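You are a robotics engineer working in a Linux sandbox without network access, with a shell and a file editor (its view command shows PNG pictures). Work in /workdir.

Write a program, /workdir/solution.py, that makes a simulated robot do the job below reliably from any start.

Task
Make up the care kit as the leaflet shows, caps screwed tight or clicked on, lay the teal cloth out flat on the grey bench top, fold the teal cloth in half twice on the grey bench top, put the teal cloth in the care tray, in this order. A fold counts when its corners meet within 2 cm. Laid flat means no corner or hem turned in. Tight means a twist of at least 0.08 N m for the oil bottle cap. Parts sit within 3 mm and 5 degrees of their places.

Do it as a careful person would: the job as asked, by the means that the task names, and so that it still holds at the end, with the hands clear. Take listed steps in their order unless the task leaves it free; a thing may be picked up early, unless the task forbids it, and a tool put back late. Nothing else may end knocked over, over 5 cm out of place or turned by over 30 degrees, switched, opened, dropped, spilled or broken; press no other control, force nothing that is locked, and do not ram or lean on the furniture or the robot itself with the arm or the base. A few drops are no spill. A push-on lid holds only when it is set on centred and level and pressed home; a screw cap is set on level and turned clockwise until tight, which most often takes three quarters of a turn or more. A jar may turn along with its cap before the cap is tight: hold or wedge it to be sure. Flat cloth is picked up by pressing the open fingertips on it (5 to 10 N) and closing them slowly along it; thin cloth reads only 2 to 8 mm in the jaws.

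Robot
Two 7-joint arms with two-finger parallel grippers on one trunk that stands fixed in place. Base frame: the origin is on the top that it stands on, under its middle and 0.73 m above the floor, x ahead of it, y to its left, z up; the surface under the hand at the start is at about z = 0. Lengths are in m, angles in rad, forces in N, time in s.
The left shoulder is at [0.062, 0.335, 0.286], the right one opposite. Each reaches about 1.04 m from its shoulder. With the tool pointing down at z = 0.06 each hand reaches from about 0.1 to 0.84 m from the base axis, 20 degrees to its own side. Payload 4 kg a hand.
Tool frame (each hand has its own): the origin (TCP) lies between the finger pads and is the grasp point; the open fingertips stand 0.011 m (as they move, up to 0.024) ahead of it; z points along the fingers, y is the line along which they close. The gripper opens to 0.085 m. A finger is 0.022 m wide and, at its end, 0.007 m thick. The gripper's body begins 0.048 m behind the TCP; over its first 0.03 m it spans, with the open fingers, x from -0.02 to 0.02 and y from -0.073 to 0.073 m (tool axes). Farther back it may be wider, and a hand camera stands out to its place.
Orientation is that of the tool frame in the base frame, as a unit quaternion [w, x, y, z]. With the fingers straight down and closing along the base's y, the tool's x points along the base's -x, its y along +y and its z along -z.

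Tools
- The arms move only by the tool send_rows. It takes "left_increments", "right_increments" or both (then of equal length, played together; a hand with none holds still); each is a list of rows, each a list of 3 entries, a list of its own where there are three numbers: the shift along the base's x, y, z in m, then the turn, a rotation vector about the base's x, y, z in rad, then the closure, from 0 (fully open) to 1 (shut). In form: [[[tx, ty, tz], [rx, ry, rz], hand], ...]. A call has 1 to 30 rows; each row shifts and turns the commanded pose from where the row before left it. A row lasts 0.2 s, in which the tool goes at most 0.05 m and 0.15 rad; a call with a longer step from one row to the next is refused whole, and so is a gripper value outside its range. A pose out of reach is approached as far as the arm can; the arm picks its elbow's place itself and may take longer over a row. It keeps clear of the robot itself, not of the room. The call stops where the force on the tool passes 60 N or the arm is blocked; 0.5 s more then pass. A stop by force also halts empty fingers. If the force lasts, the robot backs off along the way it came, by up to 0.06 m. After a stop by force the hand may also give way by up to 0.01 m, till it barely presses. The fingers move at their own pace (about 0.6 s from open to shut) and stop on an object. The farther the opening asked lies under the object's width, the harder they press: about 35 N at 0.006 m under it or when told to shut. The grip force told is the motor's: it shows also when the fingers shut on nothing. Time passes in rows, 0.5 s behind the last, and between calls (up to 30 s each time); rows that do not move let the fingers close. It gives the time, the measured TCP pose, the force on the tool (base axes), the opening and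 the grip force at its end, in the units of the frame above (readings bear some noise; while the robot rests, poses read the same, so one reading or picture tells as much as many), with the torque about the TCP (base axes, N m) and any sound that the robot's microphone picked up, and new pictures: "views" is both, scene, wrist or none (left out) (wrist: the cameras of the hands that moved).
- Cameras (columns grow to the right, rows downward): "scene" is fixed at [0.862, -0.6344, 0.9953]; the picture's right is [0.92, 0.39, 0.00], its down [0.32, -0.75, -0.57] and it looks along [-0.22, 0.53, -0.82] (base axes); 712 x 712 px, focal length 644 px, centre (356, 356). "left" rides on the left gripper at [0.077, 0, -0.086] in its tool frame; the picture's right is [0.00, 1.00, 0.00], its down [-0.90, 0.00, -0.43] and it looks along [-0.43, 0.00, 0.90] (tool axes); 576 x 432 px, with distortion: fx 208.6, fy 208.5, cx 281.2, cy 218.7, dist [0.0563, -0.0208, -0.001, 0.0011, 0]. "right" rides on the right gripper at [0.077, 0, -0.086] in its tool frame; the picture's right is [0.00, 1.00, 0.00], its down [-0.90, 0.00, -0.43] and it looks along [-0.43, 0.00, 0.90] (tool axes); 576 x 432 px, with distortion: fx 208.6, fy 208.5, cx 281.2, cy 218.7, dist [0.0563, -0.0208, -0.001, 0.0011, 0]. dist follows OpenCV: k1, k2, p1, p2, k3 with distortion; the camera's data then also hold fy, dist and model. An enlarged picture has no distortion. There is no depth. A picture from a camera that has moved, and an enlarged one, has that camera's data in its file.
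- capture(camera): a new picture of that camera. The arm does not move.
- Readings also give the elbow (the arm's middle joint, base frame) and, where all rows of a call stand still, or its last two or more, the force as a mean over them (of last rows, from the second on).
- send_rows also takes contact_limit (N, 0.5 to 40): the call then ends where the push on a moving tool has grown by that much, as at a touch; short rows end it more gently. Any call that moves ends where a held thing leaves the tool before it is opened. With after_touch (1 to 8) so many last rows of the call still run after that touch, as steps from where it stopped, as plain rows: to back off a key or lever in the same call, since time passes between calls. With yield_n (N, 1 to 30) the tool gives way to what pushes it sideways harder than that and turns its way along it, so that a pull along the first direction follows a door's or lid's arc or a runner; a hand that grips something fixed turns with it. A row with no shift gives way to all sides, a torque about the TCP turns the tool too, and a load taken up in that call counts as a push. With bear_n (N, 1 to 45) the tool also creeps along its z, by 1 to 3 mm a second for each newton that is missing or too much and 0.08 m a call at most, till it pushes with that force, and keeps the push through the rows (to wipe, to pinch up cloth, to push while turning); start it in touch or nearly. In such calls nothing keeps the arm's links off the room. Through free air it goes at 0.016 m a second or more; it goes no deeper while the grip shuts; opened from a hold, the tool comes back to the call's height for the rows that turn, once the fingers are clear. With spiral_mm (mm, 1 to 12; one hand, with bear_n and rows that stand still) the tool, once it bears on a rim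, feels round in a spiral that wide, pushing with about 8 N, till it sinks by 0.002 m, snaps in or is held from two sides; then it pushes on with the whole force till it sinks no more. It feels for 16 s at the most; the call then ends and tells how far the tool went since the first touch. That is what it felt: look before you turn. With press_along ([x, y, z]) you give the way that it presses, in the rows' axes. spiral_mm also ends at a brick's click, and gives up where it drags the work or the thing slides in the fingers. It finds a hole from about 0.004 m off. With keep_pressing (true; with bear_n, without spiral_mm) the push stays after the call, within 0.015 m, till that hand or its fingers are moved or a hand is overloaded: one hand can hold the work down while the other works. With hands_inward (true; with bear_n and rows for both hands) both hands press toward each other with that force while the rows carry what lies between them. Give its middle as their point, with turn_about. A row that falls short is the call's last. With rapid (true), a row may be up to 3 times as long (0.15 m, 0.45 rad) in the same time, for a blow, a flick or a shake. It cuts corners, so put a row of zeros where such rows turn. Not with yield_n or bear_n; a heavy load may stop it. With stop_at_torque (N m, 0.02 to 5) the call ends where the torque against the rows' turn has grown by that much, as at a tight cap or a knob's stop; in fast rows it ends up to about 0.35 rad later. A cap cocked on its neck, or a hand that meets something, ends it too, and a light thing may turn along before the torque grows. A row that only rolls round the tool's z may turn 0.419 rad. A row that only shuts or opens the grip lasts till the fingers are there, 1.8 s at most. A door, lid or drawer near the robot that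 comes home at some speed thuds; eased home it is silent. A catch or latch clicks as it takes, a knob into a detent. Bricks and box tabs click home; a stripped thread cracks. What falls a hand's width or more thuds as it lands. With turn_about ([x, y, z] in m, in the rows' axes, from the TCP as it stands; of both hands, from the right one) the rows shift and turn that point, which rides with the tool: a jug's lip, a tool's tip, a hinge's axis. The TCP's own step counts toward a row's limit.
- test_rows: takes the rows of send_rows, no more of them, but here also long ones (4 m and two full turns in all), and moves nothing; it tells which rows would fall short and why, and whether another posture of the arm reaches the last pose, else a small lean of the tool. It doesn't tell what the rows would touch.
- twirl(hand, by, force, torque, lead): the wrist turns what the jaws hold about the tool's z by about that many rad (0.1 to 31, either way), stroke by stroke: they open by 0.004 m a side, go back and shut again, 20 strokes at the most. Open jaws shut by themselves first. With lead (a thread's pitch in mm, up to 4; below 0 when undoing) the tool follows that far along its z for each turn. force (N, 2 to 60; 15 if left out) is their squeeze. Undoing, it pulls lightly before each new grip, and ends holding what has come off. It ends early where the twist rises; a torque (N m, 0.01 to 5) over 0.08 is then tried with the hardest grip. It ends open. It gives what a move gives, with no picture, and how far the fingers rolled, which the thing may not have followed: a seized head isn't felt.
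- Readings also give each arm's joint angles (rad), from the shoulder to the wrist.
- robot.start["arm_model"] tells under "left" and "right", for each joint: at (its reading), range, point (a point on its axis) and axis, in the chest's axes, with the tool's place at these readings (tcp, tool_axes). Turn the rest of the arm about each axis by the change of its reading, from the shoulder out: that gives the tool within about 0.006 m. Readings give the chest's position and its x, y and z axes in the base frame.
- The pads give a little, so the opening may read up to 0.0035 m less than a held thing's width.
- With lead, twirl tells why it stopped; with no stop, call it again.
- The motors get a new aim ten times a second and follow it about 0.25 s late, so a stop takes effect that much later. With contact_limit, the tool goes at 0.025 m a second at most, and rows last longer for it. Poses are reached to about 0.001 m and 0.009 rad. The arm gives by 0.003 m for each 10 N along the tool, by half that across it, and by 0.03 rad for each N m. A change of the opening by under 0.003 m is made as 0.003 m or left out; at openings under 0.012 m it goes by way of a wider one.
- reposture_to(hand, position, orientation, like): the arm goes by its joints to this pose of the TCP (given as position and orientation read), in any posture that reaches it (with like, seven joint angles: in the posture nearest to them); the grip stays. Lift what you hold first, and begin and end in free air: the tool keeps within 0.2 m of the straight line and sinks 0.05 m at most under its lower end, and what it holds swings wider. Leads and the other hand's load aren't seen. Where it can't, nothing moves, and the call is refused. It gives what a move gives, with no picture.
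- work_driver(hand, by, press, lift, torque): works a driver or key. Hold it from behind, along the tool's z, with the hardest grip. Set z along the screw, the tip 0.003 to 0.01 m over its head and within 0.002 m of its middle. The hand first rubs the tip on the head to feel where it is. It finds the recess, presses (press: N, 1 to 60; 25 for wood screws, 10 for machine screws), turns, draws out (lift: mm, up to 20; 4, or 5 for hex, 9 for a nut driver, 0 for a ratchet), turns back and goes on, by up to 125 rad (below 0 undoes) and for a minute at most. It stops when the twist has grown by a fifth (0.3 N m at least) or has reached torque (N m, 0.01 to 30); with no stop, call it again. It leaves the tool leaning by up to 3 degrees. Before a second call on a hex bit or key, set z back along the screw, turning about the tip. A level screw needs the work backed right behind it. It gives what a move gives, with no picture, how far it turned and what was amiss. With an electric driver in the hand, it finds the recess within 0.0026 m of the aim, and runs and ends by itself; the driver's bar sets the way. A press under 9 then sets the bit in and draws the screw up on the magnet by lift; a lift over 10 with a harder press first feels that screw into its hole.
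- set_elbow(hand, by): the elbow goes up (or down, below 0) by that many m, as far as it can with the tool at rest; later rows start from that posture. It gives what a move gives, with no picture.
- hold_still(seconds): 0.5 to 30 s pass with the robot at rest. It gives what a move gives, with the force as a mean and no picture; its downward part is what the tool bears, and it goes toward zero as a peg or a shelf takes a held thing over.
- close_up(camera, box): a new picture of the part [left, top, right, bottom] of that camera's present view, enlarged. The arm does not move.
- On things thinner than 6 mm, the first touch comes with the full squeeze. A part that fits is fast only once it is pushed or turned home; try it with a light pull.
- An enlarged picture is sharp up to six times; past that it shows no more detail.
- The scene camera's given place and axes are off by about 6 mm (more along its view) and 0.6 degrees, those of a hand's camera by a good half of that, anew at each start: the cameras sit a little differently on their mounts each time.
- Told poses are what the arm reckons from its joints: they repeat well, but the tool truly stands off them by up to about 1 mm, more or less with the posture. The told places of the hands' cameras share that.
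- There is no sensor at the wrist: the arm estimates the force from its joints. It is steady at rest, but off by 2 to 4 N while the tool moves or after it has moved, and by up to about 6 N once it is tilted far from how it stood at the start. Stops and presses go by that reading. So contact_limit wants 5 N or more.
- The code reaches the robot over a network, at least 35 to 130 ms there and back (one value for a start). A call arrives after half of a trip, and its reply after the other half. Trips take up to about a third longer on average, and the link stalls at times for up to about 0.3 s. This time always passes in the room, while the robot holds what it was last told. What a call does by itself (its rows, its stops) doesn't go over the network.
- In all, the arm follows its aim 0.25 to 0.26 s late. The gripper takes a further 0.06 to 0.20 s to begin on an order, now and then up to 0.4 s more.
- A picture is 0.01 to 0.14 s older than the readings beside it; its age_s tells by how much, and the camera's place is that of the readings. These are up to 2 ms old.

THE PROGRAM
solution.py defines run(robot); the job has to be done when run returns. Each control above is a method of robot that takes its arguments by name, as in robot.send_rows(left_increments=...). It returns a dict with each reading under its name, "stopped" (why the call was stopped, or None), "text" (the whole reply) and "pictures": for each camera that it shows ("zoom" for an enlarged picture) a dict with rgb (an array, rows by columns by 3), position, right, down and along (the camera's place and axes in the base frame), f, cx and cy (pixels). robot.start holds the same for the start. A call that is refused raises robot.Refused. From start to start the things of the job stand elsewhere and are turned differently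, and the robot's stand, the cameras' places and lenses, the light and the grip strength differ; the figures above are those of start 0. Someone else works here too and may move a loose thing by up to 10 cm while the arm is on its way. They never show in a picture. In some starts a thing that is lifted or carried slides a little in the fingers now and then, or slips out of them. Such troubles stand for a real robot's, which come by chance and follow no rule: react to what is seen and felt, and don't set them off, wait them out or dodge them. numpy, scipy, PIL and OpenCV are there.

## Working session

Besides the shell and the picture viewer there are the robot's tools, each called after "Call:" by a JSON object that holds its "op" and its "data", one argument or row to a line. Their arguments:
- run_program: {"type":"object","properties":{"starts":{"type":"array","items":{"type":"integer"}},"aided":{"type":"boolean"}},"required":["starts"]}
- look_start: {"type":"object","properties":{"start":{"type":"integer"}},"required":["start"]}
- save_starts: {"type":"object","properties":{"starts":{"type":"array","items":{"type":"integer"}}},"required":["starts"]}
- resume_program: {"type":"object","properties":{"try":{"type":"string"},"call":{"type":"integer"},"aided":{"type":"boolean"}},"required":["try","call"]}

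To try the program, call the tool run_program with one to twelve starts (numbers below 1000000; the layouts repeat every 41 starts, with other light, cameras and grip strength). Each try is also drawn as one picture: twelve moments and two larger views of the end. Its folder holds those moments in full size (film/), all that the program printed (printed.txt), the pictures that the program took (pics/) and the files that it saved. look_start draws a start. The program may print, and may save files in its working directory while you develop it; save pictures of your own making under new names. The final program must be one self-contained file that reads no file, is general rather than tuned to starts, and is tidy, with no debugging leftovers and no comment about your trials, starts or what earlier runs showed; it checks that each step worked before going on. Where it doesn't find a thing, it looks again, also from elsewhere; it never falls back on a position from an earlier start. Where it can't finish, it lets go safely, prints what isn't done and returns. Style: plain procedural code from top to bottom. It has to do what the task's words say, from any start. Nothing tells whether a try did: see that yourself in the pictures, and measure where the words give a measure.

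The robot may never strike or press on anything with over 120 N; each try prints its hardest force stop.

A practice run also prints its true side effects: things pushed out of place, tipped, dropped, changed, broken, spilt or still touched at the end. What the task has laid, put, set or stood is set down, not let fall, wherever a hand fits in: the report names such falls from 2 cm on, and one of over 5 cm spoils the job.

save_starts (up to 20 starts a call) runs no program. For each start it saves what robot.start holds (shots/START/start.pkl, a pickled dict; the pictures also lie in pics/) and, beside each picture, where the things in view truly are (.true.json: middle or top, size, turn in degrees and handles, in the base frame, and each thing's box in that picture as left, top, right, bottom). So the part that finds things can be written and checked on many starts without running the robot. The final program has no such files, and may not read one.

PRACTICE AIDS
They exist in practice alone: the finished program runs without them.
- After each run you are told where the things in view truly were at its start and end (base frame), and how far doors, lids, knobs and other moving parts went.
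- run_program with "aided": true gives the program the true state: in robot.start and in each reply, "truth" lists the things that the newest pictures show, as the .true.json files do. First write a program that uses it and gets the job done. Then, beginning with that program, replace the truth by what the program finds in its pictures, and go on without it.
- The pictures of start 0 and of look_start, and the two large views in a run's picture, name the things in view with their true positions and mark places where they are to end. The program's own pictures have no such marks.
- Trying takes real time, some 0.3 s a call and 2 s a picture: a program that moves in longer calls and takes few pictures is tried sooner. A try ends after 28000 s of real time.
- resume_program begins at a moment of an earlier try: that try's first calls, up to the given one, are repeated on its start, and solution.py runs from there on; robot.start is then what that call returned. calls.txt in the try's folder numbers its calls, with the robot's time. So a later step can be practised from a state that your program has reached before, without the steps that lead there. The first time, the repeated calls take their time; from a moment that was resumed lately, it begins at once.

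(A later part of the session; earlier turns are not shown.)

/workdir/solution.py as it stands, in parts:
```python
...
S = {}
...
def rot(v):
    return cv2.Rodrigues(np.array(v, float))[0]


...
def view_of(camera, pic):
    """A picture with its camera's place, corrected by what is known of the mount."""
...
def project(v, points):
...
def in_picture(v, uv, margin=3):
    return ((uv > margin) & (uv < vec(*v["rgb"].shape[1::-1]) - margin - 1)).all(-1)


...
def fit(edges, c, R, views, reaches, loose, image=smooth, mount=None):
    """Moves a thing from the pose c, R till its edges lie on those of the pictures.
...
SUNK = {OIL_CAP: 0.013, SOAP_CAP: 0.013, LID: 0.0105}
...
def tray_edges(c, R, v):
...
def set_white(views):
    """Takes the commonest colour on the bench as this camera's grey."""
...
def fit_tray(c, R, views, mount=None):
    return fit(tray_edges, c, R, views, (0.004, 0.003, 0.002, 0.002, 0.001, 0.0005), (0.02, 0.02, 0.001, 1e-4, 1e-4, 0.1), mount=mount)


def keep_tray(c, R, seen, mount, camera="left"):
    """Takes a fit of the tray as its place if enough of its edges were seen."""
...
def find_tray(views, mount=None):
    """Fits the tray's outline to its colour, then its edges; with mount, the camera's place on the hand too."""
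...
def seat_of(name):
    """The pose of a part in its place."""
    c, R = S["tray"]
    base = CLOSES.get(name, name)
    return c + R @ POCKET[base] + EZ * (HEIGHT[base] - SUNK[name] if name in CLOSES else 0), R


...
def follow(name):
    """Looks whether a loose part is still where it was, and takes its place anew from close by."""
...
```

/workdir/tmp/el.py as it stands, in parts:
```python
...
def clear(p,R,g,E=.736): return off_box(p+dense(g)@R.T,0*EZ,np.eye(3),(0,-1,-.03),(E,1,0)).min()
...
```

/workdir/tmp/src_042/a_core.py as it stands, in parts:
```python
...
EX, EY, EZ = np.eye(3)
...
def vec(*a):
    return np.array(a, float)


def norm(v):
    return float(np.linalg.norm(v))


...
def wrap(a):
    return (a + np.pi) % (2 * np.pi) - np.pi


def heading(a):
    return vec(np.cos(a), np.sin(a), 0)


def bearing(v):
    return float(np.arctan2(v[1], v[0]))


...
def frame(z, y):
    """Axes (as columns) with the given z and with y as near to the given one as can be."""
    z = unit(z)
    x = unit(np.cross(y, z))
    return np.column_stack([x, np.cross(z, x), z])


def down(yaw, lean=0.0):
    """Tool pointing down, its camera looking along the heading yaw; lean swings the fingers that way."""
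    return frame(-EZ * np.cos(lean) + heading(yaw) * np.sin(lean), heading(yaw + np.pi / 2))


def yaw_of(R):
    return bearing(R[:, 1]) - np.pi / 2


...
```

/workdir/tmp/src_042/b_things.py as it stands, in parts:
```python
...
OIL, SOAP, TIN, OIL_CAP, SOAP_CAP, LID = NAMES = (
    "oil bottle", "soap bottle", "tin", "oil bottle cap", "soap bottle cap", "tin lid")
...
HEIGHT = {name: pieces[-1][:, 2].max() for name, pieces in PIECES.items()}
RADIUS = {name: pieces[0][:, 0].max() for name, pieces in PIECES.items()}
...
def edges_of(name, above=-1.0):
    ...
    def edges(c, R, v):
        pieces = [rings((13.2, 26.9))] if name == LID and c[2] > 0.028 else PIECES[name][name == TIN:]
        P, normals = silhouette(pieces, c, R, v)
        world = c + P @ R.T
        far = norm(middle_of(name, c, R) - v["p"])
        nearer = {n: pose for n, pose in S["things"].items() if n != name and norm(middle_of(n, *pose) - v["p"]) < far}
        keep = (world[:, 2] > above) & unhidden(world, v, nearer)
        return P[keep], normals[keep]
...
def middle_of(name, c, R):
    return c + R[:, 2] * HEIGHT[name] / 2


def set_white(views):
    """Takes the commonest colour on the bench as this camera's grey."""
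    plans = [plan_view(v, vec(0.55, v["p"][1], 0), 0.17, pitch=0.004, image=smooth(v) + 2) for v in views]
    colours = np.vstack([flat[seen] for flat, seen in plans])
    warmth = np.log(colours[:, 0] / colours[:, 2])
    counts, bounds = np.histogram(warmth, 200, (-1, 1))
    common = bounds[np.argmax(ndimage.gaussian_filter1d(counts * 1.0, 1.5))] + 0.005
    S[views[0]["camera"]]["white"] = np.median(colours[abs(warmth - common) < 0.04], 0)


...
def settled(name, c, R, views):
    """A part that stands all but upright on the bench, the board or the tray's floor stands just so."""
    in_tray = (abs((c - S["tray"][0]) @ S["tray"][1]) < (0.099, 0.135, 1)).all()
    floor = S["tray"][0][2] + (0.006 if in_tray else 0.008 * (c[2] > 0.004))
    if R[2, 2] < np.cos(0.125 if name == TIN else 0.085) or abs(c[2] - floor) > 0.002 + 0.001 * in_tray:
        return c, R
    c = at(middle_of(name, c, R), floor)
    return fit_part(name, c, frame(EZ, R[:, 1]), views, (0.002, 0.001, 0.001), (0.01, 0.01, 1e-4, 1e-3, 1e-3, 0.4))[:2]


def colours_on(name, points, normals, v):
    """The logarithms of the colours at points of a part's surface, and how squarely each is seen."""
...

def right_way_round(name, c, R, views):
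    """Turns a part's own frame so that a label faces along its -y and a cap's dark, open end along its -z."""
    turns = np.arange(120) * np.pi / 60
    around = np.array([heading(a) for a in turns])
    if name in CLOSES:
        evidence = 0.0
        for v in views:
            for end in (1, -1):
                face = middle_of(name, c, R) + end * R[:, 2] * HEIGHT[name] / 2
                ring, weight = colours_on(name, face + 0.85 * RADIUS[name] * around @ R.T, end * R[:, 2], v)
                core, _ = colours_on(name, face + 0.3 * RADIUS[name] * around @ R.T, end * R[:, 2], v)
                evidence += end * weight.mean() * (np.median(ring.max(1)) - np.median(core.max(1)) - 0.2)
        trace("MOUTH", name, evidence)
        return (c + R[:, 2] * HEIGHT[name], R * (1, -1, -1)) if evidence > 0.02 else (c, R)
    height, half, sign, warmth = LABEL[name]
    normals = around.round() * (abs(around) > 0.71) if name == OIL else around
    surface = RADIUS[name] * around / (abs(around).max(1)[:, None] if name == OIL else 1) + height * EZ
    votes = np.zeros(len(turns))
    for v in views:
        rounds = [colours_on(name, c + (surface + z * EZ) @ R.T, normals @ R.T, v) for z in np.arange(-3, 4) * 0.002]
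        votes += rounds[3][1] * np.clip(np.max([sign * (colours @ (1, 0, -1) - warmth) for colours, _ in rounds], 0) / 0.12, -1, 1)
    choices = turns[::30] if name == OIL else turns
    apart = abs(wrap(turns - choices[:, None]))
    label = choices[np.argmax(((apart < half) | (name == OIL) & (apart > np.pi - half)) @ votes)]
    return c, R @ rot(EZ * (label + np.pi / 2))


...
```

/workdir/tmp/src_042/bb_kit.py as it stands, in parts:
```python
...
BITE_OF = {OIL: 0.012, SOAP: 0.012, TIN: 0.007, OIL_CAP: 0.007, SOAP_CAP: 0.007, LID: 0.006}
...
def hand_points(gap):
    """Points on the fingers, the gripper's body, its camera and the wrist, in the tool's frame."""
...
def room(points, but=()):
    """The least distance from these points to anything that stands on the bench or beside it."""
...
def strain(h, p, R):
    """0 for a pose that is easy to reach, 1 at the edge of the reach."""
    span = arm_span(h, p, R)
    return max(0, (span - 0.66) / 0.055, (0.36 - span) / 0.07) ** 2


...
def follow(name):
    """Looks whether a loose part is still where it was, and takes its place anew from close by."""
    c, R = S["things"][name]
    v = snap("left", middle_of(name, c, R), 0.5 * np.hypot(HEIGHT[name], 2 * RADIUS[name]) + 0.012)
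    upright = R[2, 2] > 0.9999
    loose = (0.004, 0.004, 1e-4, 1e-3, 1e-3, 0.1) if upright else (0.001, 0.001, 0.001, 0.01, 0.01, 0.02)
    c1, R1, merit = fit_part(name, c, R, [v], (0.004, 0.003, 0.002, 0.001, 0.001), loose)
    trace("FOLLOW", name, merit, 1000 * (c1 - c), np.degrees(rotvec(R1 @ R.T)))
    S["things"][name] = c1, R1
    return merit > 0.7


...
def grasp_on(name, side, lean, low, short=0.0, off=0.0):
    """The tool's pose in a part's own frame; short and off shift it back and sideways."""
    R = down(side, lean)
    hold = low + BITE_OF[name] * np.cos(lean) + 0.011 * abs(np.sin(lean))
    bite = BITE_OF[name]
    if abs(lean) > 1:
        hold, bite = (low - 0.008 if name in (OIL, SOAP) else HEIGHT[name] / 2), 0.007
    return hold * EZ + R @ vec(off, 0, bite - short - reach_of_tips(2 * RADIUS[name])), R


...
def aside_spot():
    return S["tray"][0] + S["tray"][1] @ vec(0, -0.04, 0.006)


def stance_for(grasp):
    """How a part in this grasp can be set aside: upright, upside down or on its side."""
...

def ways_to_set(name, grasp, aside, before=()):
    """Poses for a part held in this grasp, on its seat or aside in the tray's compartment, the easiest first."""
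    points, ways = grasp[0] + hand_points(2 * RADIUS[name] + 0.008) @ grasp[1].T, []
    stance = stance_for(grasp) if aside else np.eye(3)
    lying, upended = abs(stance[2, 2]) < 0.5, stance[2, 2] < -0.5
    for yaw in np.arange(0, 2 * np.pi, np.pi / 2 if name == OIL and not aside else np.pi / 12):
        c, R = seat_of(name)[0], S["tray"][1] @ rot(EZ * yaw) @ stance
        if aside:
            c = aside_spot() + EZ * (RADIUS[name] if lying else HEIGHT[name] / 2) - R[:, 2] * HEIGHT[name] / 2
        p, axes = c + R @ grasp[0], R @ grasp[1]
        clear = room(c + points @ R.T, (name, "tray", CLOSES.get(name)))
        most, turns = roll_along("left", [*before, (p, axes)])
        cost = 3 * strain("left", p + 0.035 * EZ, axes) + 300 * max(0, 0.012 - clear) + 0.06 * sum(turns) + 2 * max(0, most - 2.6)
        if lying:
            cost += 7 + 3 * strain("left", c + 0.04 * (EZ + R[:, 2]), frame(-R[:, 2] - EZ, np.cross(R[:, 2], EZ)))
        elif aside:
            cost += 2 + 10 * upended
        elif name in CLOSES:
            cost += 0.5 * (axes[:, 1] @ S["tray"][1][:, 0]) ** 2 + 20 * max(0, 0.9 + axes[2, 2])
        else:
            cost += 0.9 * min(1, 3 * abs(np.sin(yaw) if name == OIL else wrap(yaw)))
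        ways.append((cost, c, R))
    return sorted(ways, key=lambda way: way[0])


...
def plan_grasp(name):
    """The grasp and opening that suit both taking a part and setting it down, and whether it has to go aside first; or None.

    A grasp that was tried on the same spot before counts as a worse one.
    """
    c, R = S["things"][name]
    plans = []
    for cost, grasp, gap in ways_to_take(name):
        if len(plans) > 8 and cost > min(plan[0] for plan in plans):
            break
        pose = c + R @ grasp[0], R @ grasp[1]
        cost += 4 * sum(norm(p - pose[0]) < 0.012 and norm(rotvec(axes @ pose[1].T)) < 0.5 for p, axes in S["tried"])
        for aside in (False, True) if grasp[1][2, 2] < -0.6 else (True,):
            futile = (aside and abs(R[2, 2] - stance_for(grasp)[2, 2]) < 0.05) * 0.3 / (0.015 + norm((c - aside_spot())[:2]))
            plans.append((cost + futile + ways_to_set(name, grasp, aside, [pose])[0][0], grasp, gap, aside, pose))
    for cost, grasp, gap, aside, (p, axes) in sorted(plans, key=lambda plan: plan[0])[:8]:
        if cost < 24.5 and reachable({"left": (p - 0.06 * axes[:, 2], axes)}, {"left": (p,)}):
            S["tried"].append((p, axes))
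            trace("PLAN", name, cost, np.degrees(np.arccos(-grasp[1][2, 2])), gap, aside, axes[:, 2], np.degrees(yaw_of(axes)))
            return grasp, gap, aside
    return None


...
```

View /workdir/tmp/m32.png

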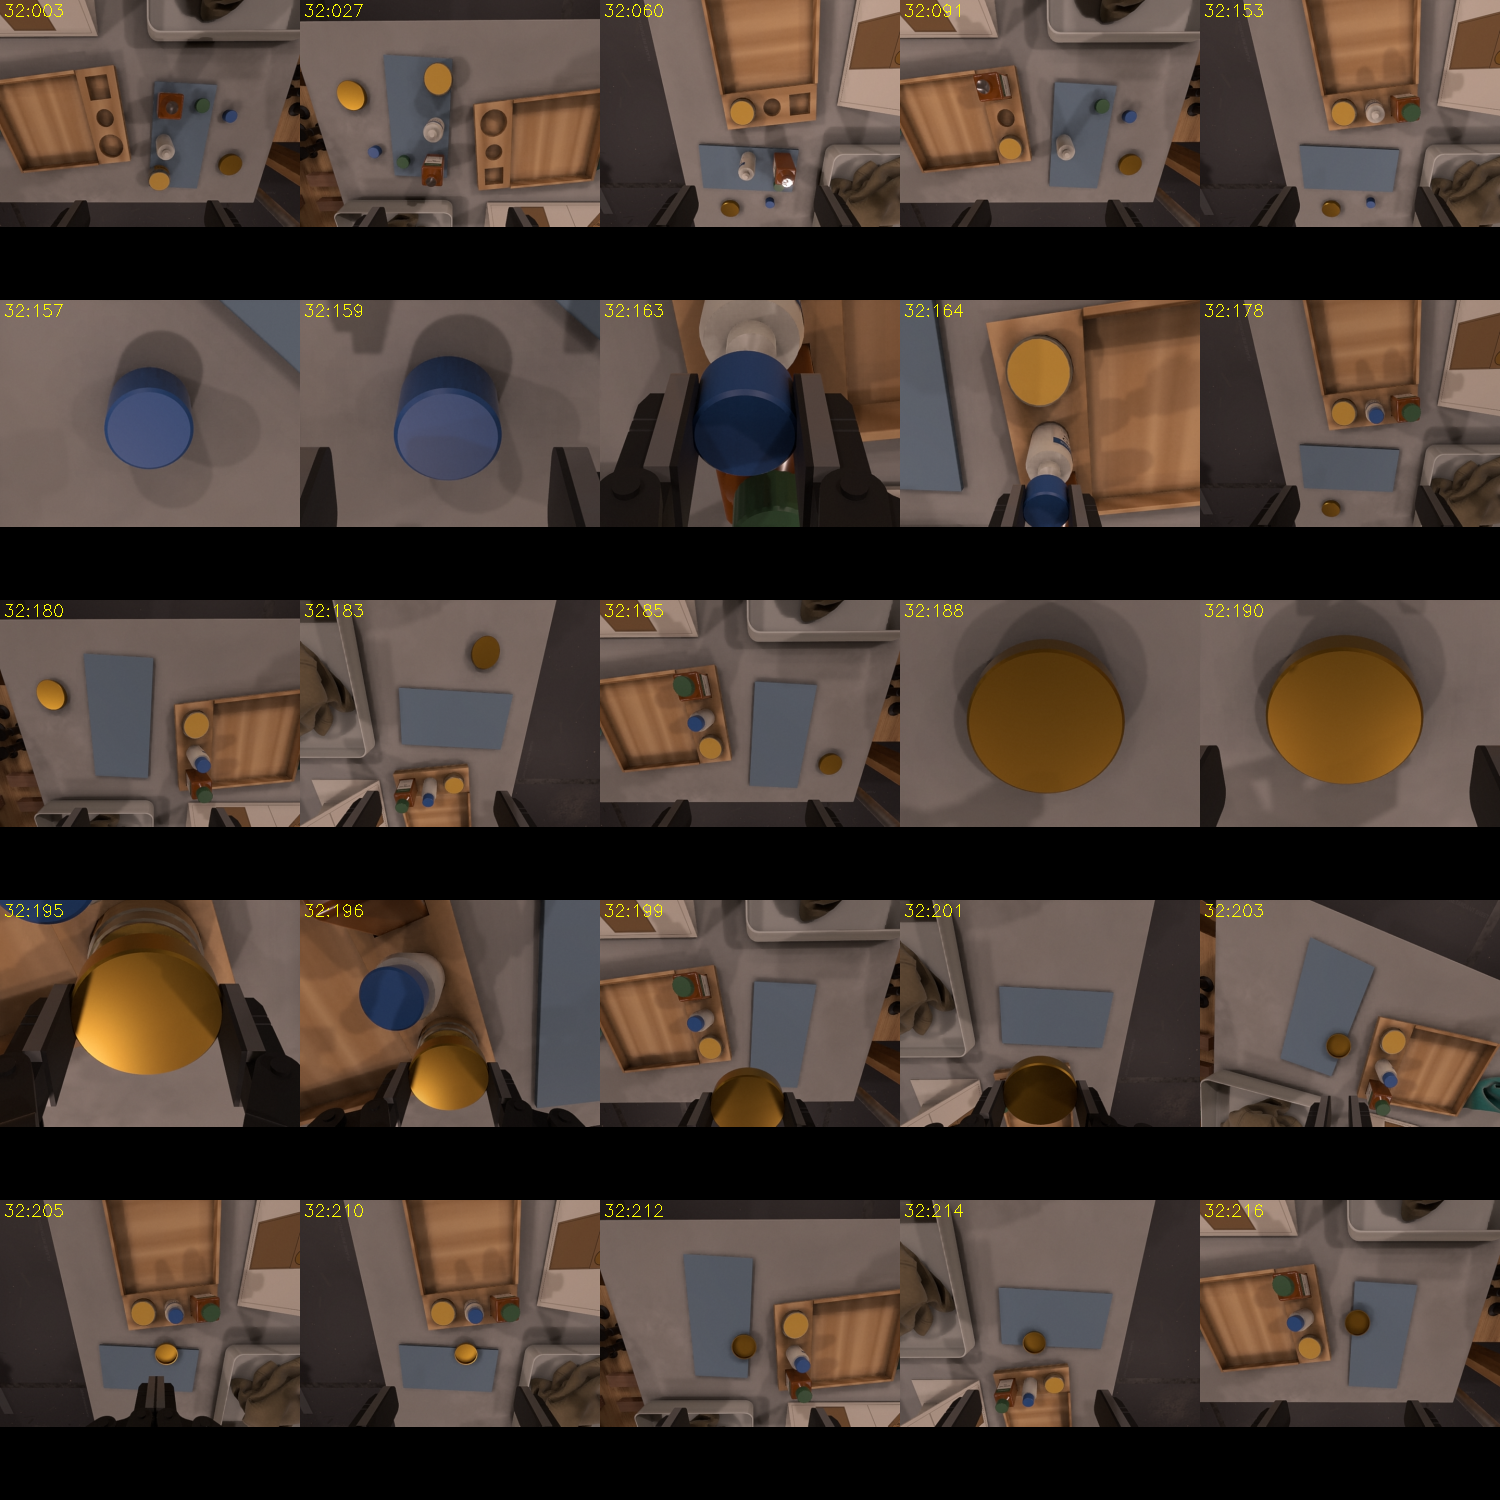

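```bash
cd /workdir; sed -n 120,303p src/a_core.py
```

```text
def turn_between(h, p0, R0, roll, p1, R1):
    """Splits a turn into a swing of the tool's z and a roll round it that the last wrist joint allows."""
    axis = np.cross(R0[:, 2], R1[:, 2])
    swing = unit(axis) * np.arctan2(norm(axis), R0[:, 2] @ R1[:, 2])
    twist = float(rotvec((rot(swing) @ R0).T @ R1)[2])
    swept = wrap(bearing(p1 - 0.31 * R1[:, 2] - shoulder(h)) - bearing(p0 - 0.31 * R0[:, 2] - shoulder(h)))
    ends = [(roll + SIDE_OF[h] * (t + swept), t) for t in (twist, twist - 2 * np.pi, twist + 2 * np.pi)]
    end, twist = min(ends, key=lambda e: 20 * max(0, abs(e[0]) - 3.0) + abs(e[1]))
    return swing, twist, end


def roll_along(h, poses):
    """The largest angle of the last wrist joint, and all its turning, on a way through these poses."""
    p, R, roll = S[h]["aim"], S[h]["aim_R"], S[h]["q"][6]
    most, turns = 0.0, []
    for p1, R1 in poses:
        _, twist, roll = turn_between(h, p, R, roll, p1, R1)
        p, R, most = p1, R1, max(most, abs(roll))
        turns.append(abs(twist))
    return most, turns


def arm_span(h, p, R):
    """From the shoulder to the wrist."""
    return norm(p - 0.31 * R[:, 2] - shoulder(h))


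def leaned(h, p, R, axis=None, span=0.69):
    """The axes R, leaned no more than it takes to reach p with a bent elbow."""
    if axis is None:
        axis = unit(np.cross(p - shoulder(h), EZ))
    options = [rot(axis * a) @ R for a in sorted(np.radians(np.arange(-40, 41, 2)), key=abs)]
    return min(options, key=lambda option: max(arm_span(h, p, option), span))


def rows_for(legs, coarse=False):
    """Poses for legs such as {"left": (position, axes, gap), "speed": m a second}; None keeps what is.

    With "direct" a hand rolls the short way whatever its wrist's angle; with "ease" its fingers move by degrees.
    """
    hands = [h for h in HANDS if any(h in leg for leg in legs)]
    state = {h: [S[h]["aim"], S[h]["aim_R"], S[h]["grip"], S[h]["q"][6]] for h in hands}
    poses = {h: [] for h in hands}
    for leg in legs:
        parts, n = {}, leg.get("rows", 1)
        for h in hands:
            p0, R0, g0, roll = state[h]
            p1, R1, gap = (tuple(leg.get(h, ())) + (None,) * 3)[:3]
            p1, R1 = (p0 if p1 is None else vec(*p1)), (R0 if R1 is None else R1)
            g1 = g0 if gap is None else closure(gap)
            swing, twist, roll = turn_between(h, p0, R0, 0.0 if leg.get("direct") else roll, p1, R1)
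            n = max(n, norm(p1 - p0) / (0.2 * leg.get("speed", 0.24)), np.hypot(norm(swing), twist) / 0.147)
            parts[h], state[h] = (p0, p1, R0, swing, twist, g0, g1), [p1, R1, g1, roll]
        n = int(np.ceil(min(n / 6, 4) if coarse else n - 1e-6))
        for h, (p0, p1, R0, swing, twist, g0, g1) in parts.items():
            for t in np.arange(1, n + 1) / n:
                g = g0 + t * (g1 - g0) if leg.get("ease") else g1
                poses[h].append((p0 + t * (p1 - p0), rot(t * swing) @ R0 @ rot(EZ * t * twist), g))
    return poses


def increments(poses):
    rows = {}
    for h, path in poses.items():
        before = [(S[h]["aim"], S[h]["aim_R"], 0)] + path
        rows[h + "_increments"] = [[(p - p0).tolist(), rotvec(R @ R0.T).tolist(), float(np.clip(g, 0, 1))]
                                   for (p0, R0, _), (p, R, g) in zip(before, path)]
    return rows


def reachable(*legs):
    with suppress(S["robot"].Refused):
        return "fall short" not in S["robot"].test_rows(**increments(rows_for(legs, coarse=True)))["text"]
    return False


def miss(h):
    """How far the hand is from its commanded pose, a turn counting as the way it makes 0.15 m off."""
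    return max(norm(S[h]["p"] - S[h]["aim"]), 0.15 * norm(rotvec(S[h]["R"] @ S[h]["aim_R"].T)))


def move(*legs, **options):
    """Plays the legs one after the other; gives the last reply, with "done" if nothing stopped them."""
    poses = rows_for(legs)
    count = len(next(iter(poses.values())))
    for first in range(0, count, 30):
        part = {h: path[first:first + 30] for h, path in poses.items()}
        reply = note(S["robot"].send_rows(**increments(part), **options))
        for h, path in part.items():
            S[h].update(zip(("aim", "aim_R", "grip"), path[-1]))
        if not reply["stopped"] and "bear_n" not in options and max(map(miss, part)) > 0.003:
            reply = note(S["robot"].send_rows(**increments({h: path[-1:] for h, path in part.items()})))
        reply["done"] = not reply["stopped"] and ("bear_n" in options or max(map(miss, part)) < 0.014)
        trace("move", reply, poses)
        for h in part:
            if reply["stopped"] or "bear_n" in options or (miss(h) > 0.002 and norm(S[h]["force"]) < 8):
                resync(h)
        if not reply["done"]:
            break
    return reply


def done(reply):
    return reply["done"]


def go(h, p=None, R=None, gap=None, speed=0.24, **options):
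    return move({h: (p, R, gap), "speed": speed}, **options)


# ---------------------------------------------------------------- pictures

def view_of(camera, pic):
    """A picture with its camera's place, corrected by what is known of the mount."""
    v = dict(rgb=pic["rgb"], camera=camera, f=pic["f"], fy=pic.get("fy", pic["f"]), cx=pic["cx"], cy=pic["cy"],
             dist=pic.get("dist"), told_p=vec(*pic["position"]),
             told_R=Rotation.from_matrix(np.column_stack([pic["right"], pic["down"], pic["along"]])).as_matrix())
    if camera in HANDS:
        v.update(tcp=S[camera]["p"].copy(), tool=S[camera]["R"].copy(), gap=S[camera]["gap"])
    return mounted(v, S[camera].get("mount", np.zeros(6)))


def mounted(v, mount):
    return dict(v, p=v["told_p"] + v["told_R"] @ mount[:3], R=v["told_R"] @ rot(mount[3:]))


def project(v, points):
    q = (np.asarray(points, float) - v["p"]) @ v["R"]
    z = np.maximum(q[..., 2], 1e-3)
    x, y = q[..., 0] / z, q[..., 1] / z
    if v["dist"] is not None:
        k1, k2, p1, p2, _ = v["dist"]
        r2 = np.minimum(x * x + y * y, 3.0)
        s = 1 + k1 * r2 + k2 * r2 * r2
        x, y = x * s + 2 * p1 * x * y + p2 * (r2 + 2 * x * x), y * s + p1 * (r2 + 2 * y * y) + 2 * p2 * x * y
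    return np.stack([v["f"] * x + v["cx"] - 0.5, v["fy"] * y + v["cy"] - 0.5], -1)


def camera_now(camera):
    """The camera's whole view as it stands now, without a picture."""
    first = S["first"]
    v = view_of(camera, first["pictures"][camera])
    if camera in HANDS:
        w, x, y, z = first[camera + "_orientation"]
        turn = S[camera]["R"] @ Rotation.from_quat([x, y, z, w]).as_matrix().T
        v["told_p"] = S[camera]["p"] + turn @ (v["told_p"] - vec(*first[camera + "_position"]))
        v["told_R"] = turn @ v["told_R"]
    return mounted(v, np.zeros(6))


def snap(camera, centre, radius, height=None):
    """An enlarged picture of a ball round centre, or of a drum of that half height."""
    v = camera_now(camera)
    if height is None:
        across = frame(centre - v["p"], v["R"][:, 1])
        rim = [centre + radius * across @ heading(a) for a in np.arange(12) * np.pi / 6]
    else:
        rim = [centre + radius * heading(a) + EZ * z for a in np.arange(12) * np.pi / 6 for z in (-height, height)]
    uv = project(v, rim)
    size = vec(v["rgb"].shape[1], v["rgb"].shape[0])
    low, high = np.clip(uv.min(0), 0, size), np.clip(uv.max(0), 0, size)
    half = np.minimum(np.maximum((high - low) / 2, size / 12), size / 2)
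    middle = np.clip((low + high) / 2, half, size - half)
    box = [int(round(b)) for b in (*(middle - half), *(middle + half))]
    reply = note(S["robot"].close_up(camera=camera, box=box))
    v = view_of(camera, reply["pictures"]["zoom"])
    trace("snap", reply, v)
    return v


def hand_for_eye(eye, R):
    """Where the TCP has to be for the hand's camera to be at eye."""
    return vec(*eye) - R @ vec(0.077, 0, -0.086)


def plan_view(v, centre, half, z=0.0, pitch=0.001, image=None):
    """The picture redrawn on the level z: rows run along x, columns along y. Also gives what was in view."""
    n = int(round(2 * half / pitch))
    steps = (np.arange(n) + 0.5) * pitch - half
    x, y = np.meshgrid(centre[0] + steps, centre[1] + steps, indexing="ij")
    uv = project(v, np.stack([x, y, np.full_like(x, z)], -1)).astype(np.float32)
    image = v["rgb"] if image is None else image
    seen = cv2.remap(np.ones(image.shape[:2], np.uint8), uv[..., 0], uv[..., 1], cv2.INTER_NEAREST) > 0
    return cv2.remap(image, uv[..., 0], uv[..., 1], cv2.INTER_LINEAR), seen
```

```bash
cd /workdir; cp solution.py tmp/final_safe.py; cat > rp.py <<'E'
import glob,json,cv2,numpy as np,types
def load():
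    src=''.join(open(f).read() for f in sorted(glob.glob('src/*.py')) if 'z_dev' not in f)
    M=types.ModuleType('m'); exec(src,M.__dict__)
    def fmt(x):
        if isinstance(x,np.ndarray): return str(np.round(x,4).tolist())
        if isinstance(x,(float,np.floating)): return str(round(float(x),3))
        return str(x)
    M.quiet=False
    M.trace=lambda k,*a: (None if k in('img','snap','move') or M.quiet else print('  ',k,*map(fmt,a)))
    M.drawn=lambda *a:None
    return M
def view(M,run,s,i):
    b='runs/%s_start%s/pics/%03d_zoom'%(run,s,i); pic=json.load(open(b+'.json')); pic['rgb']=cv2.imread(b+'.png')[...,::-1].copy()
    Rc=np.column_stack([pic['right'],pic['down'],pic['along']])
    T=np.column_stack([[0,1,0],[-0.9038,0,-0.4278],[-0.4278,0,0.9038]])
    R=M.Rotation.from_matrix(Rc@T.T).as_matrix()
    p=np.array(pic['position'])-R@np.array([0.077,0,-0.086])
    M.S['left'].update(p=p,R=R,aim=p.copy(),aim_R=R.copy())
    return M.view_of('left',pic)
def setup(M,run,s,far,near):
    M.S.clear(); M.S.update(left=dict(gap=0.085,q=np.array([0,0,0,0,0,0,0.])),right={},scene={},things={},placed=[],tried=[],held=None,heard='',clock=0)
    V=[view(M,run,s,i) for i in far]; M.set_white(V); M.find_tray(V,np.zeros(6))
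    V+=[view(M,run,s,i) for i in near]; M.keep_tray(*M.fit_tray(*M.S['tray'],V,M.S['left']['mount']))
def survey(M,run,s,ids):
    M.look_over_goods=lambda shift:[view(M,run,s,i) for i in ids]
    M.survey()
E
cat > rp32.py <<'E'
from rp import *
M=load(); S=M.S
M.quiet=True
setup(M,'042',32,(3,6,8,11),(13,15,18))
for n in (M.TIN,M.OIL,M.SOAP,M.OIL_CAP,M.SOAP_CAP): S['placed'].append(n); S['things'][n]=M.seat_of(n)
M.quiet=False
survey(M,'042',32,(178,180,183,185))
v=view(M,'042',32,196)
c,R=M.seat_of(M.LID); S['things'][M.LID]=c+M.EZ*0.0285,R
r=M.fit(M.tray_edges,*S['tray'],[v],(0.004, 0.003, 0.002, 0.001, 0.0007), (0.005, 0.005, 0.0003, 1e-4, 1e-4, 0.03)); print(r[0]-S['tray'][0],r[2])
img=v['rgb'].copy(); P,n=M.tray_edges(*S['tray'],v)
for u in M.project(v,S['tray'][0]+P@S['tray'][1].T):
    if M.in_picture(v,u): cv2.circle(img,(int(u[0]),int(u[1])),2,(0,255,0),-1)
cv2.imwrite('tmp/m.png',img[...,::-1])
del S['things'][M.LID]
for ids,cl in (((210,212,214,216),219),((224,226,228,230),234),((278,282,284,286),289),((293,295,298,300),303)):
    survey(M,'042',32,ids); print(S['things'][M.LID][0],S['things'][M.LID][1][:,2])
    M.snap=lambda *a:view(M,'042',32,cl); M.follow(M.LID)
E
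python3 rp32.py 2>&1 | grep -v "found [os]"
```

```text
   TRAY [0.5172, 0.2287, -0.0003] 0.109 0.926 None
   MOUTH tin lid -0.633
   found tin lid 1.378
   found tin 1.491
   survey
[ 4.07597272e-04 -3.68524577e-04  3.83275474e-05] 0.45150622725486755
   TRAY [0.5172, 0.2283, -0.0004] 0.11 0.92 None
   MOUTH tin lid -1.613
   found tin lid 1.056
   found tin 1.476
   survey
[0.51588303 0.4368912  0.01025143] [-0.28046093 -0.08653509  0.95595677]
   FOLLOW tin lid 0.572 [0.6196, 0.3063, 0.5551] [-0.0543, 0.0884, -0.0079]
   TRAY [0.5174, 0.2284, -0.0] 0.109 0.917 None
   MOUTH tin lid -1.627
   found tin lid 1.064
   found tin 1.479
   survey
[0.51613609 0.43687145 0.0106319 ] [-0.28790059 -0.09812821  0.9526196 ]
   FOLLOW tin lid 0.932 [-0.9007, -0.1376, -0.8272] [-0.0461, 0.0834, -0.0053]
   TRAY [0.5176, 0.2287, -0.0003] 0.11 0.913 None
   MOUTH tin lid -1.358
   found tin lid 0.921
   found tin 1.476
   survey
[0.52309246 0.1887251  0.00571316] [-6.22695106e-06 -4.22822957e-05  9.99999999e-01]
   FOLLOW tin lid 0.531 [-0.0454, -1.0485, -0.0181] [-0.0012, 0.0008, 0.0]
   TRAY [0.5173, 0.2284, -0.0004] 0.11 0.916 None
   MOUTH tin lid -1.345
   found tin lid 0.882
   found tin 1.459
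   survey
[0.52277824 0.18831712 0.00564803] [-4.29137661e-06 -4.76976528e-05  9.99999999e-01]
   FOLLOW tin lid 0.646 [1.0884, 0.0107, -0.021] [0.0002, -0.0015, -0.0]
```

```bash
cd /workdir; cat > rp35.py <<'E'
from rp import *
M=load(); S=M.S
M.quiet=True
setup(M,'042',35,(5,8,10,13),(15,18,20))
for n in (M.TIN,M.OIL,M.SOAP,M.OIL_CAP): S['placed'].append(n); S['things'][n]=M.seat_of(n)
M.quiet=False
M.reachable=lambda *a:True
print(S['tray'])
for ids in ((162,164,166,168),(187,189,191,193),(213,215,217,220),(235,237,239,241),(256,258,260,262),(271,273,275,277)):
    survey(M,'042',35,ids); print(ids,S['things'][M.SOAP_CAP][0].round(3),S['things'][M.SOAP_CAP][1][:,2].round(2))
    y=M.yaw_of(S['left']['R']); S['left']['q'][6]=-2.6 if abs(M.wrap(y))<0.5 else 2.2
    M.plan_grasp(M.SOAP_CAP)
E
python3 rp35.py 2>&1 | grep -v "found [ot]\|found soap bottle [01]"
```

```text
(array([ 5.09515513e-01,  2.29989935e-01, -2.52368833e-04]), array([[ 0.97380674,  0.22737731,  0.        ],
       [-0.22737731,  0.97380674,  0.        ],
       [ 0.        ,  0.        ,  1.        ]]))
   TRAY [0.5098, 0.2305, -0.0001] -0.229 0.955 None
   MOUTH tin lid -0.682
   MOUTH soap bottle cap -0.795
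   found soap bottle cap 1.389
   survey
(162, 164, 166, 168) [ 0.69   0.656 -0.   ] [-0. -0.  1.]
   PLAN soap bottle cap 0.595 12.0 0.046 False [0.2063, -0.0263, -0.9781] -7.263
   TRAY [0.5099, 0.2305, -0.0001] -0.229 0.957 None
   MOUTH tin lid -0.667
   MOUTH soap bottle cap 4.134
   found soap bottle cap 1.402
   survey
(187, 189, 191, 193) [0.594 0.671 0.021] [ 0.    0.03 -1.  ]
   PLAN soap bottle cap 11.798 132.0 0.046 True [0.5823, -0.4473, -0.6788] -218.755
   TRAY [0.5096, 0.2302, -0.0003] -0.23 0.948 None
   MOUTH tin lid -0.681
   MOUTH soap bottle cap -0.313
   found soap bottle cap 1.226
   survey
(213, 215, 217, 220) [0.505 0.18  0.019] [-0.29  0.96 -0.03]
   PLAN soap bottle cap 20.304 90.0 0.046 True [0.0088, -0.0296, -0.9995] -73.359
   TRAY [0.5096, 0.2304, -0.0004] -0.231 0.957 None
   MOUTH tin lid -0.663
   MOUTH soap bottle cap -0.293
   found soap bottle cap 1.204
   survey
(235, 237, 239, 241) [0.505 0.183 0.019] [-0.31  0.95 -0.02]
   PLAN soap bottle cap 21.099 90.0 0.046 True [0.0061, -0.0191, -0.9998] -252.148
   TRAY [0.5095, 0.2303, -0.0006] -0.231 0.959 None
   MOUTH tin lid -0.679
   MOUTH soap bottle cap -0.314
   found soap bottle cap 1.227
   survey
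(256, 258, 260, 262) [0.501 0.182 0.019] [-0.28  0.96 -0.01]
   TRAY [0.5097, 0.2306, -0.0002] -0.23 0.96 None
   MOUTH tin lid -0.671
   MOUTH soap bottle cap 0.414
   found soap bottle cap 1.26
   survey
(271, 273, 275, 277) [0.516 0.188 0.02 ] [-0.1   0.99 -0.01]
   PLAN soap bottle cap 18.754 90.0 0.046 True [0.0009, -0.0092, -1.0] -84.18
```

View /workdir/tmp/m.png

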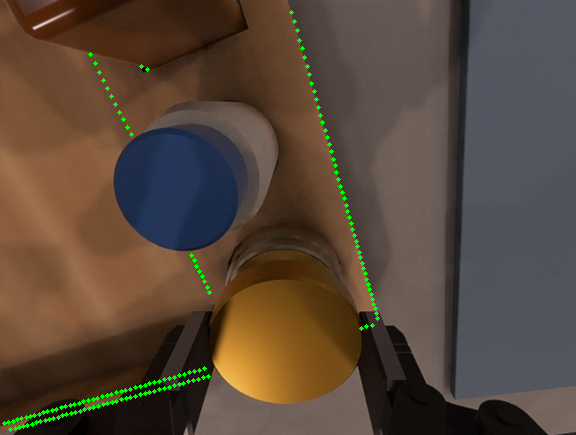

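```bash
cd /workdir; grep -n "tcp\"\|\"gap\"\]" src/c_cloth.py src/d_fold.py | head; cp -r src tmp/src_pre43
python3 - <<'E'
import re
def sub(f,a,b):
    s=open(f).read(); assert s.count(a)==1,(f,a,s.count(a)); open(f,'w').write(s.replace(a,b))
T='src/b_things.py'; K='src/bb_kit.py'
sub(T,'if name == LID and c[2] > 0.028 else','if name == LID and c[2] > 0.028 and R[2, 2] > 0.7 else')
sub(T,'''def set_white(views):''','''def turned_over(name, c, R):
    return c + R[:, 2] * HEIGHT[name], R * (1, -1, -1)


def set_white(views):''')
sub(T,'''stands just so."""
''','''stands just so."""
    if R[2, 2] < -0.99:
        return turned_over(name, *settled(name, *turned_over(name, c, R), views))
''')
sub(T,'''                evidence += end * weight.mean() * (np.median(ring.max(1)) - np.median(core.max(1)) - 0.2)
''','''                hollow = lid_depth(face, end * R, v) if name == LID else np.median(ring.max(1)) - np.median(core.max(1))
                evidence += end * weight.mean() * (hollow - 0.2)
''')
sub(T,'''return (c + R[:, 2] * HEIGHT[name], R * (1, -1, -1)) if evidence''','''return turned_over(name, c, R) if evidence''')
sub(T,'''def right_way_round(''','''def lid_depth(face, R, v):
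    """How sharply the lid's inner wall would stand off its floor if this face of it were the open one."""
    around = np.array([heading(a) for a in np.arange(60) * np.pi / 30])
    wall, weight = colours_on(LID, face + (0.0258 * around - 0.006 * EZ) @ R.T, -around @ R.T, v)
    floor, _ = colours_on(LID, face + (0.022 * around - 0.012 * EZ) @ R.T, R[:, 2], v)
    return float(np.average(abs(floor[:, 1] - wall[:, 1]), weights=weight ** 2 + 1e-9))


def right_way_round(''')
sub(K,'upright = R[2, 2] > 0.9999','upright = abs(R[2, 2]) > 0.9999')
sub(K,'return merit > 0.7','return merit > (0.4 if name == LID and R[2, 2] < 0.7 else 0.7)')
sub(K,'''    hold = low + BITE_OF[name] * np.cos(lean) + 0.011 * abs(np.sin(lean))
    bite = BITE_OF[name]
    if abs(lean) > 1:
''','''    hold = low + BITE_OF[name] * abs(np.cos(lean)) + 0.011 * abs(np.sin(lean))
    bite = BITE_OF[name]
    if name == LID and abs(lean) > 2:
        hold = HEIGHT[name] - hold
    elif abs(lean) > 1:
''')
sub(K,'''            cost += 7 + 3 * strain("left", c + 0.04 * (EZ + R[:, 2]), frame(-R[:, 2] - EZ, np.cross(R[:, 2], EZ)))
''','''            cost += 7 + regrasp_cost(name, c, R)
''')
sub(K,'''def ways_to_set(''','''def regrasp_cost(name, c, R):
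    """How hard it is to take a part that lies on its side from its top end."""
    axes = down(bearing(R[:, 2]), -0.73)
    places = middle_of(name, c, R) - vec(0.03, 0.09)[:, None, None] * axes[:, 2]
    clear = room(places + hand_points(2 * RADIUS[name] + 0.02) @ axes.T, (name, "tray", "bench"))
    return 3 * strain("left", places[1, 0], axes) + 400 * max(0, 0.015 - clear)


def ways_to_set(''')
sub(K,'''            futile = (aside and abs(R[2, 2] - stance_for(grasp)[2, 2]) < 0.05) * 0.3 / (0.015 + norm((c - aside_spot())[:2]))
            plans.append((cost + futile + ways_to_set(name, grasp, aside, [pose])[0][0], grasp, gap, aside, pose))
''','''            setting, _, stance = ways_to_set(name, grasp, aside, [pose])[0]
            futile = (aside and norm(R[:, 2] - stance[:, 2]) < 0.6) * 0.3 / (0.015 + norm((c - aside_spot())[:2]))
            plans.append((cost + futile + setting, grasp, gap, aside, pose))
''')
E
cat >> rp32.py <<'E'
    M.reachable=lambda *a:True; S['left']['q'][6]=0; M.plan_grasp(M.LID)
E
(python3 rp32.py 2>&1 | grep -v "found [os]" ) & (python3 rp35.py 2>&1 | grep -v "found [ot]\|found soap bottle [01]" > tmp/o35); wait; cat tmp/o35
```

```text
src/c_cloth.py:139:    return S[h]["p"] + reach_of_tips(S[h]["gap"]) * S[h]["R"][:, 2]
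src/c_cloth.py:143:    return 0.0006 < S[h]["gap"] < 0.02
src/c_cloth.py:227:    trace("GAPS", [S[h]["gap"] for h in poses], [S[h]["force"] for h in poses], bite, force)
src/c_cloth.py:437:    first, last = (-0.2, 0.12) if h == "left" else (0.17, -0.13 if S[h]["gap"] > 0.003 else -0.21)
src/d_fold.py:158:        taken = taken and done(move(*steps, {"rows": 3})) and holds(h) and S[h]["gap"] > thickness[HANDS.index(h)]
src/d_fold.py:159:    trace("GAPS", [S[h]["gap"] for h in HANDS], [S[h]["force"] for h in HANDS])
   TRAY [0.5172, 0.2287, -0.0003] 0.109 0.926 None
   MOUTH tin lid -0.593
   found tin lid 1.378
   found tin 1.491
   survey
[ 4.07597272e-04 -3.68524577e-04  3.83275474e-05] 0.45150622725486755
   TRAY [0.5172, 0.2283, -0.0004] 0.11 0.92 None
   MOUTH tin lid 0.772
   found tin lid 1.056
   found tin 1.476
   survey
[0.51212485 0.43573163 0.02306125] [ 0.28046093  0.08653509 -0.95595677]
   FOLLOW tin lid 0.595 [0.5643, 0.3881, 0.308] [-0.0058, 0.0315, 0.0012]
   PLAN tin lid 9.314 132.0 0.074 True [-0.4916, -0.1518, -0.8575] 17.161
   TRAY [0.5174, 0.2284, -0.0] 0.109 0.917 None
   MOUTH tin lid -0.659
   found tin lid 1.045
   found tin 1.479
   survey
[0.51233692 0.43560853 0.02272309] [ 0.30335294  0.0929654  -0.94833245]
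   FOLLOW tin lid 0.893 [0.3316, 0.2395, -0.532] [0.0188, -0.1521, -0.0089]
   PLAN tin lid 9.283 132.0 0.074 True [-0.4689, -0.1429, -0.8716] -163.049
   TRAY [0.5176, 0.2287, -0.0003] 0.11 0.913 None
   MOUTH tin lid 1.556
   found tin lid 0.921
   found tin 1.476
   survey
[0.52309237 0.18872453 0.01911316] [ 6.22695106e-06  4.22822957e-05 -9.99999999e-01]
   FOLLOW tin lid 0.533 [-0.0362, -1.411, -0.0153] [-0.0008, -0.0001, 0.0]
   PLAN tin lid 10.714 132.0 0.074 True [0.0035, 0.7432, -0.6691] 89.728
   TRAY [0.5173, 0.2284, -0.0004] 0.11 0.916 None
   MOUTH tin lid 1.443
   found tin lid 0.882
   found tin 1.459
   survey
[0.52277818 0.18831648 0.01904803] [ 4.29137661e-06  4.76976528e-05 -9.99999999e-01]
   FOLLOW tin lid 0.584 [1.17, 0.2882, -0.0238] [0.0005, -0.0011, -0.0]
   PLAN tin lid 10.721 132.0 0.074 True [0.2809, 0.688, -0.6691] -112.212
(array([ 5.09515513e-01,  2.29989935e-01, -2.52368833e-04]), array([[ 0.97380674,  0.22737731,  0.        ],
       [-0.22737731,  0.97380674,  0.        ],
       [ 0.        ,  0.        ,  1.        ]]))
   TRAY [0.5098, 0.2305, -0.0001] -0.229 0.955 None
   MOUTH tin lid -0.607
   MOUTH soap bottle cap -0.795
   found soap bottle cap 1.389
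   survey
(162, 164, 166, 168) [ 0.69   0.656 -0.   ] [-0. -0.  1.]
   PLAN soap bottle cap 0.595 12.0 0.046 False [0.2063, -0.0263, -0.9781] -7.263
   TRAY [0.5099, 0.2305, -0.0001] -0.229 0.957 None
   MOUTH tin lid -0.612
   MOUTH soap bottle cap 4.134
   found soap bottle cap 1.402
   survey
(187, 189, 191, 193) [0.594 0.671 0.021] [ 0.    0.03 -1.  ]
   PLAN soap bottle cap 11.871 132.0 0.046 True [0.1157, 0.7519, -0.649] -98.746
   TRAY [0.5096, 0.2302, -0.0003] -0.23 0.948 None
   MOUTH tin lid -0.606
   MOUTH soap bottle cap -0.313
   found soap bottle cap 1.226
   survey
(213, 215, 217, 220) [0.505 0.18  0.019] [-0.29  0.96 -0.03]
   PLAN soap bottle cap 9.33 90.0 0.046 True [0.0088, -0.0296, -0.9995] -73.359
   TRAY [0.5096, 0.2304, -0.0004] -0.231 0.957 None
   MOUTH tin lid -0.61
   MOUTH soap bottle cap -0.293
   found soap bottle cap 1.204
   survey
(235, 237, 239, 241) [0.505 0.183 0.019] [-0.31  0.95 -0.02]
   PLAN soap bottle cap 9.164 90.0 0.046 True [0.0061, -0.0191, -0.9998] -252.148
   TRAY [0.5095, 0.2303, -0.0006] -0.231 0.959 None
   MOUTH tin lid -0.612
   MOUTH soap bottle cap -0.314
   found soap bottle cap 1.227
   survey
(256, 258, 260, 262) [0.501 0.182 0.019] [-0.28  0.96 -0.01]
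   PLAN soap bottle cap 12.721 132.0 0.046 True [-0.1851, 0.6345, -0.7504] -253.736
   TRAY [0.5097, 0.2306, -0.0002] -0.23 0.96 None
   MOUTH tin lid -0.609
   MOUTH soap bottle cap 0.414
   found soap bottle cap 1.26
   survey
(271, 273, 275, 277) [0.516 0.188 0.02 ] [-0.1   0.99 -0.01]
   PLAN soap bottle cap 9.224 90.0 0.046 True [0.0009, -0.0092, -1.0] -84.18
```

```bash
cd /workdir; for s in 176 30 31 33 34 36 37 38 39 40; do echo $s $(tail -1 runs/042_start$s/calls.txt); done; grep -n "def without_hand\|def hand_mask\|tool\"\]" -A6 src/c_cloth.py | head -40; nproc
```

```text
176 530 1104.9 s close_up
30 349 679.9 s close_up
31 378 758.9 s close_up
33 1043 2236.2 s close_up
34 602 1259.2 s close_up
36 418 846.2 s close_up
37 751 1586.5 s close_up
38 1179 2541.3 s send_rows
39 435 868.0 s close_up
40 429 863.8 s close_up
2
```

```bash
cd /workdir; ls -l --time-style=full-iso runs/042_start30/solution.py runs/042_start30/calls.txt runs/042_start38/calls.txt runs/042_start33/calls.txt runs/042_start30/pics/000_left.png runs/042_start36/calls.txt; cat > rptray.py <<'E'
from rp import *
import sys,os
M=load(); S=M.S; M.quiet=True
rng=np.random.default_rng(0)
order=(M.TIN,M.OIL,M.SOAP,M.OIL_CAP,M.SOAP_CAP,M.LID)
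for s in sys.argv[1:]:
    ids=sorted(int(os.path.basename(f)[:-9]) for f in glob.glob('runs/042_start%s/pics/*_zoom.png'%s))
    setup(M,'042',s,ids[:4],ids[4:7]); T=S['tray']
    pairs=[b for a,b in zip(ids,ids[1:]) if b==a+1 and b<260][:6]
    out=[]
    for k,i in enumerate(pairs):
        v=view(M,'042',s,i); n=order[k]
        S['things']={m:M.seat_of(m) for m in order[:k]}
        c,R=M.seat_of(n); S['things'][n]=c+M.EZ*(M.SUNK.get(n,M.RIM-0.006)+0.018),R
        f=lambda c,R:M.fit(M.tray_edges,c,R,[v],(0.004, 0.003, 0.002, 0.001, 0.0007), (0.005, 0.005, 0.0003, 1e-4, 1e-4, 0.03))[2]
        bad=[f(T[0]+rng.uniform(.02,.1)*M.heading(rng.uniform(0,6.3)),T[1]@M.rot(M.EZ*rng.normal()*.15)) for _ in range(6)]
        out.append('%.2f/%.2f'%(f(*T),max(bad)))
    print(s,out,flush=True)
E
python3 rptray.py 176 30 31 32 33 34 & python3 rptray.py 35 36 37 38 39 40; wait
```

```text
-rw-r--r-- 1 agent agent   7400 1970-01-01 00:00:00.000000000 +0000 runs/042_start30/calls.txt
-rw-r--r-- 1 agent agent 380497 1970-01-01 00:00:00.000000000 +0000 runs/042_start30/pics/000_left.png
-rw-r--r-- 1 agent agent 102692 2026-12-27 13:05:08.605975152 +0000 runs/042_start30/solution.py
-rw-r--r-- 1 agent agent  23116 1970-01-01 00:00:00.000000000 +0000 runs/042_start33/calls.txt
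-rw-r--r-- 1 agent agent   8923 1970-01-01 00:00:00.000000000 +0000 runs/042_start36/calls.txt
-rw-r--r-- 1 agent agent  26447 1970-01-01 00:00:00.000000000 +0000 runs/042_start38/calls.txt
35 ['0.70/0.08', '0.97/0.05', '0.62/0.10', '0.88/0.21']
176 ['0.65/0.06', '0.85/0.11', '0.67/0.05', '0.89/0.05', '0.68/0.07', '0.79/0.09']
36 ['0.75/0.09', '0.70/0.27', '0.64/0.11', '0.88/0.24', '0.75/0.15', '0.81/0.09']
30 ['0.92/0.47', '0.96/0.49', '0.84/0.14', '0.97/0.08', '0.76/0.11', '0.82/0.13']
37 ['0.94/0.07', '0.98/0.11', '0.72/0.07', '0.98/0.27', '0.88/0.12', '0.92/0.08']
31 ['0.79/0.20', '0.92/0.28', '0.75/0.06', '0.97/0.09', '0.88/0.17', '0.95/0.10']
38 ['0.74/0.09', '0.82/0.26', '0.75/0.09', '0.80/0.28', '0.86/0.20', '0.83/0.12']
32 ['0.80/0.15', '0.96/0.16', '0.77/0.14', '0.84/0.21', '0.90/0.08', '0.45/0.06']
39 ['0.87/0.17', '0.97/0.05', '0.70/0.14', '0.96/0.54', '0.80/0.10', '0.84/0.31']
33 ['0.62/0.19', '0.91/0.50', '0.65/0.06', '0.64/0.15', '0.83/0.07', '0.70/0.20']
40 ['0.95/0.06', '0.75/0.06', '0.79/0.09', '0.94/0.09', '0.88/0.03', '0.93/0.07']
34 ['0.90/0.06', '0.92/0.09', '0.81/0.05', '0.70/0.04', '0.79/0.36', '0.72/0.08']
```

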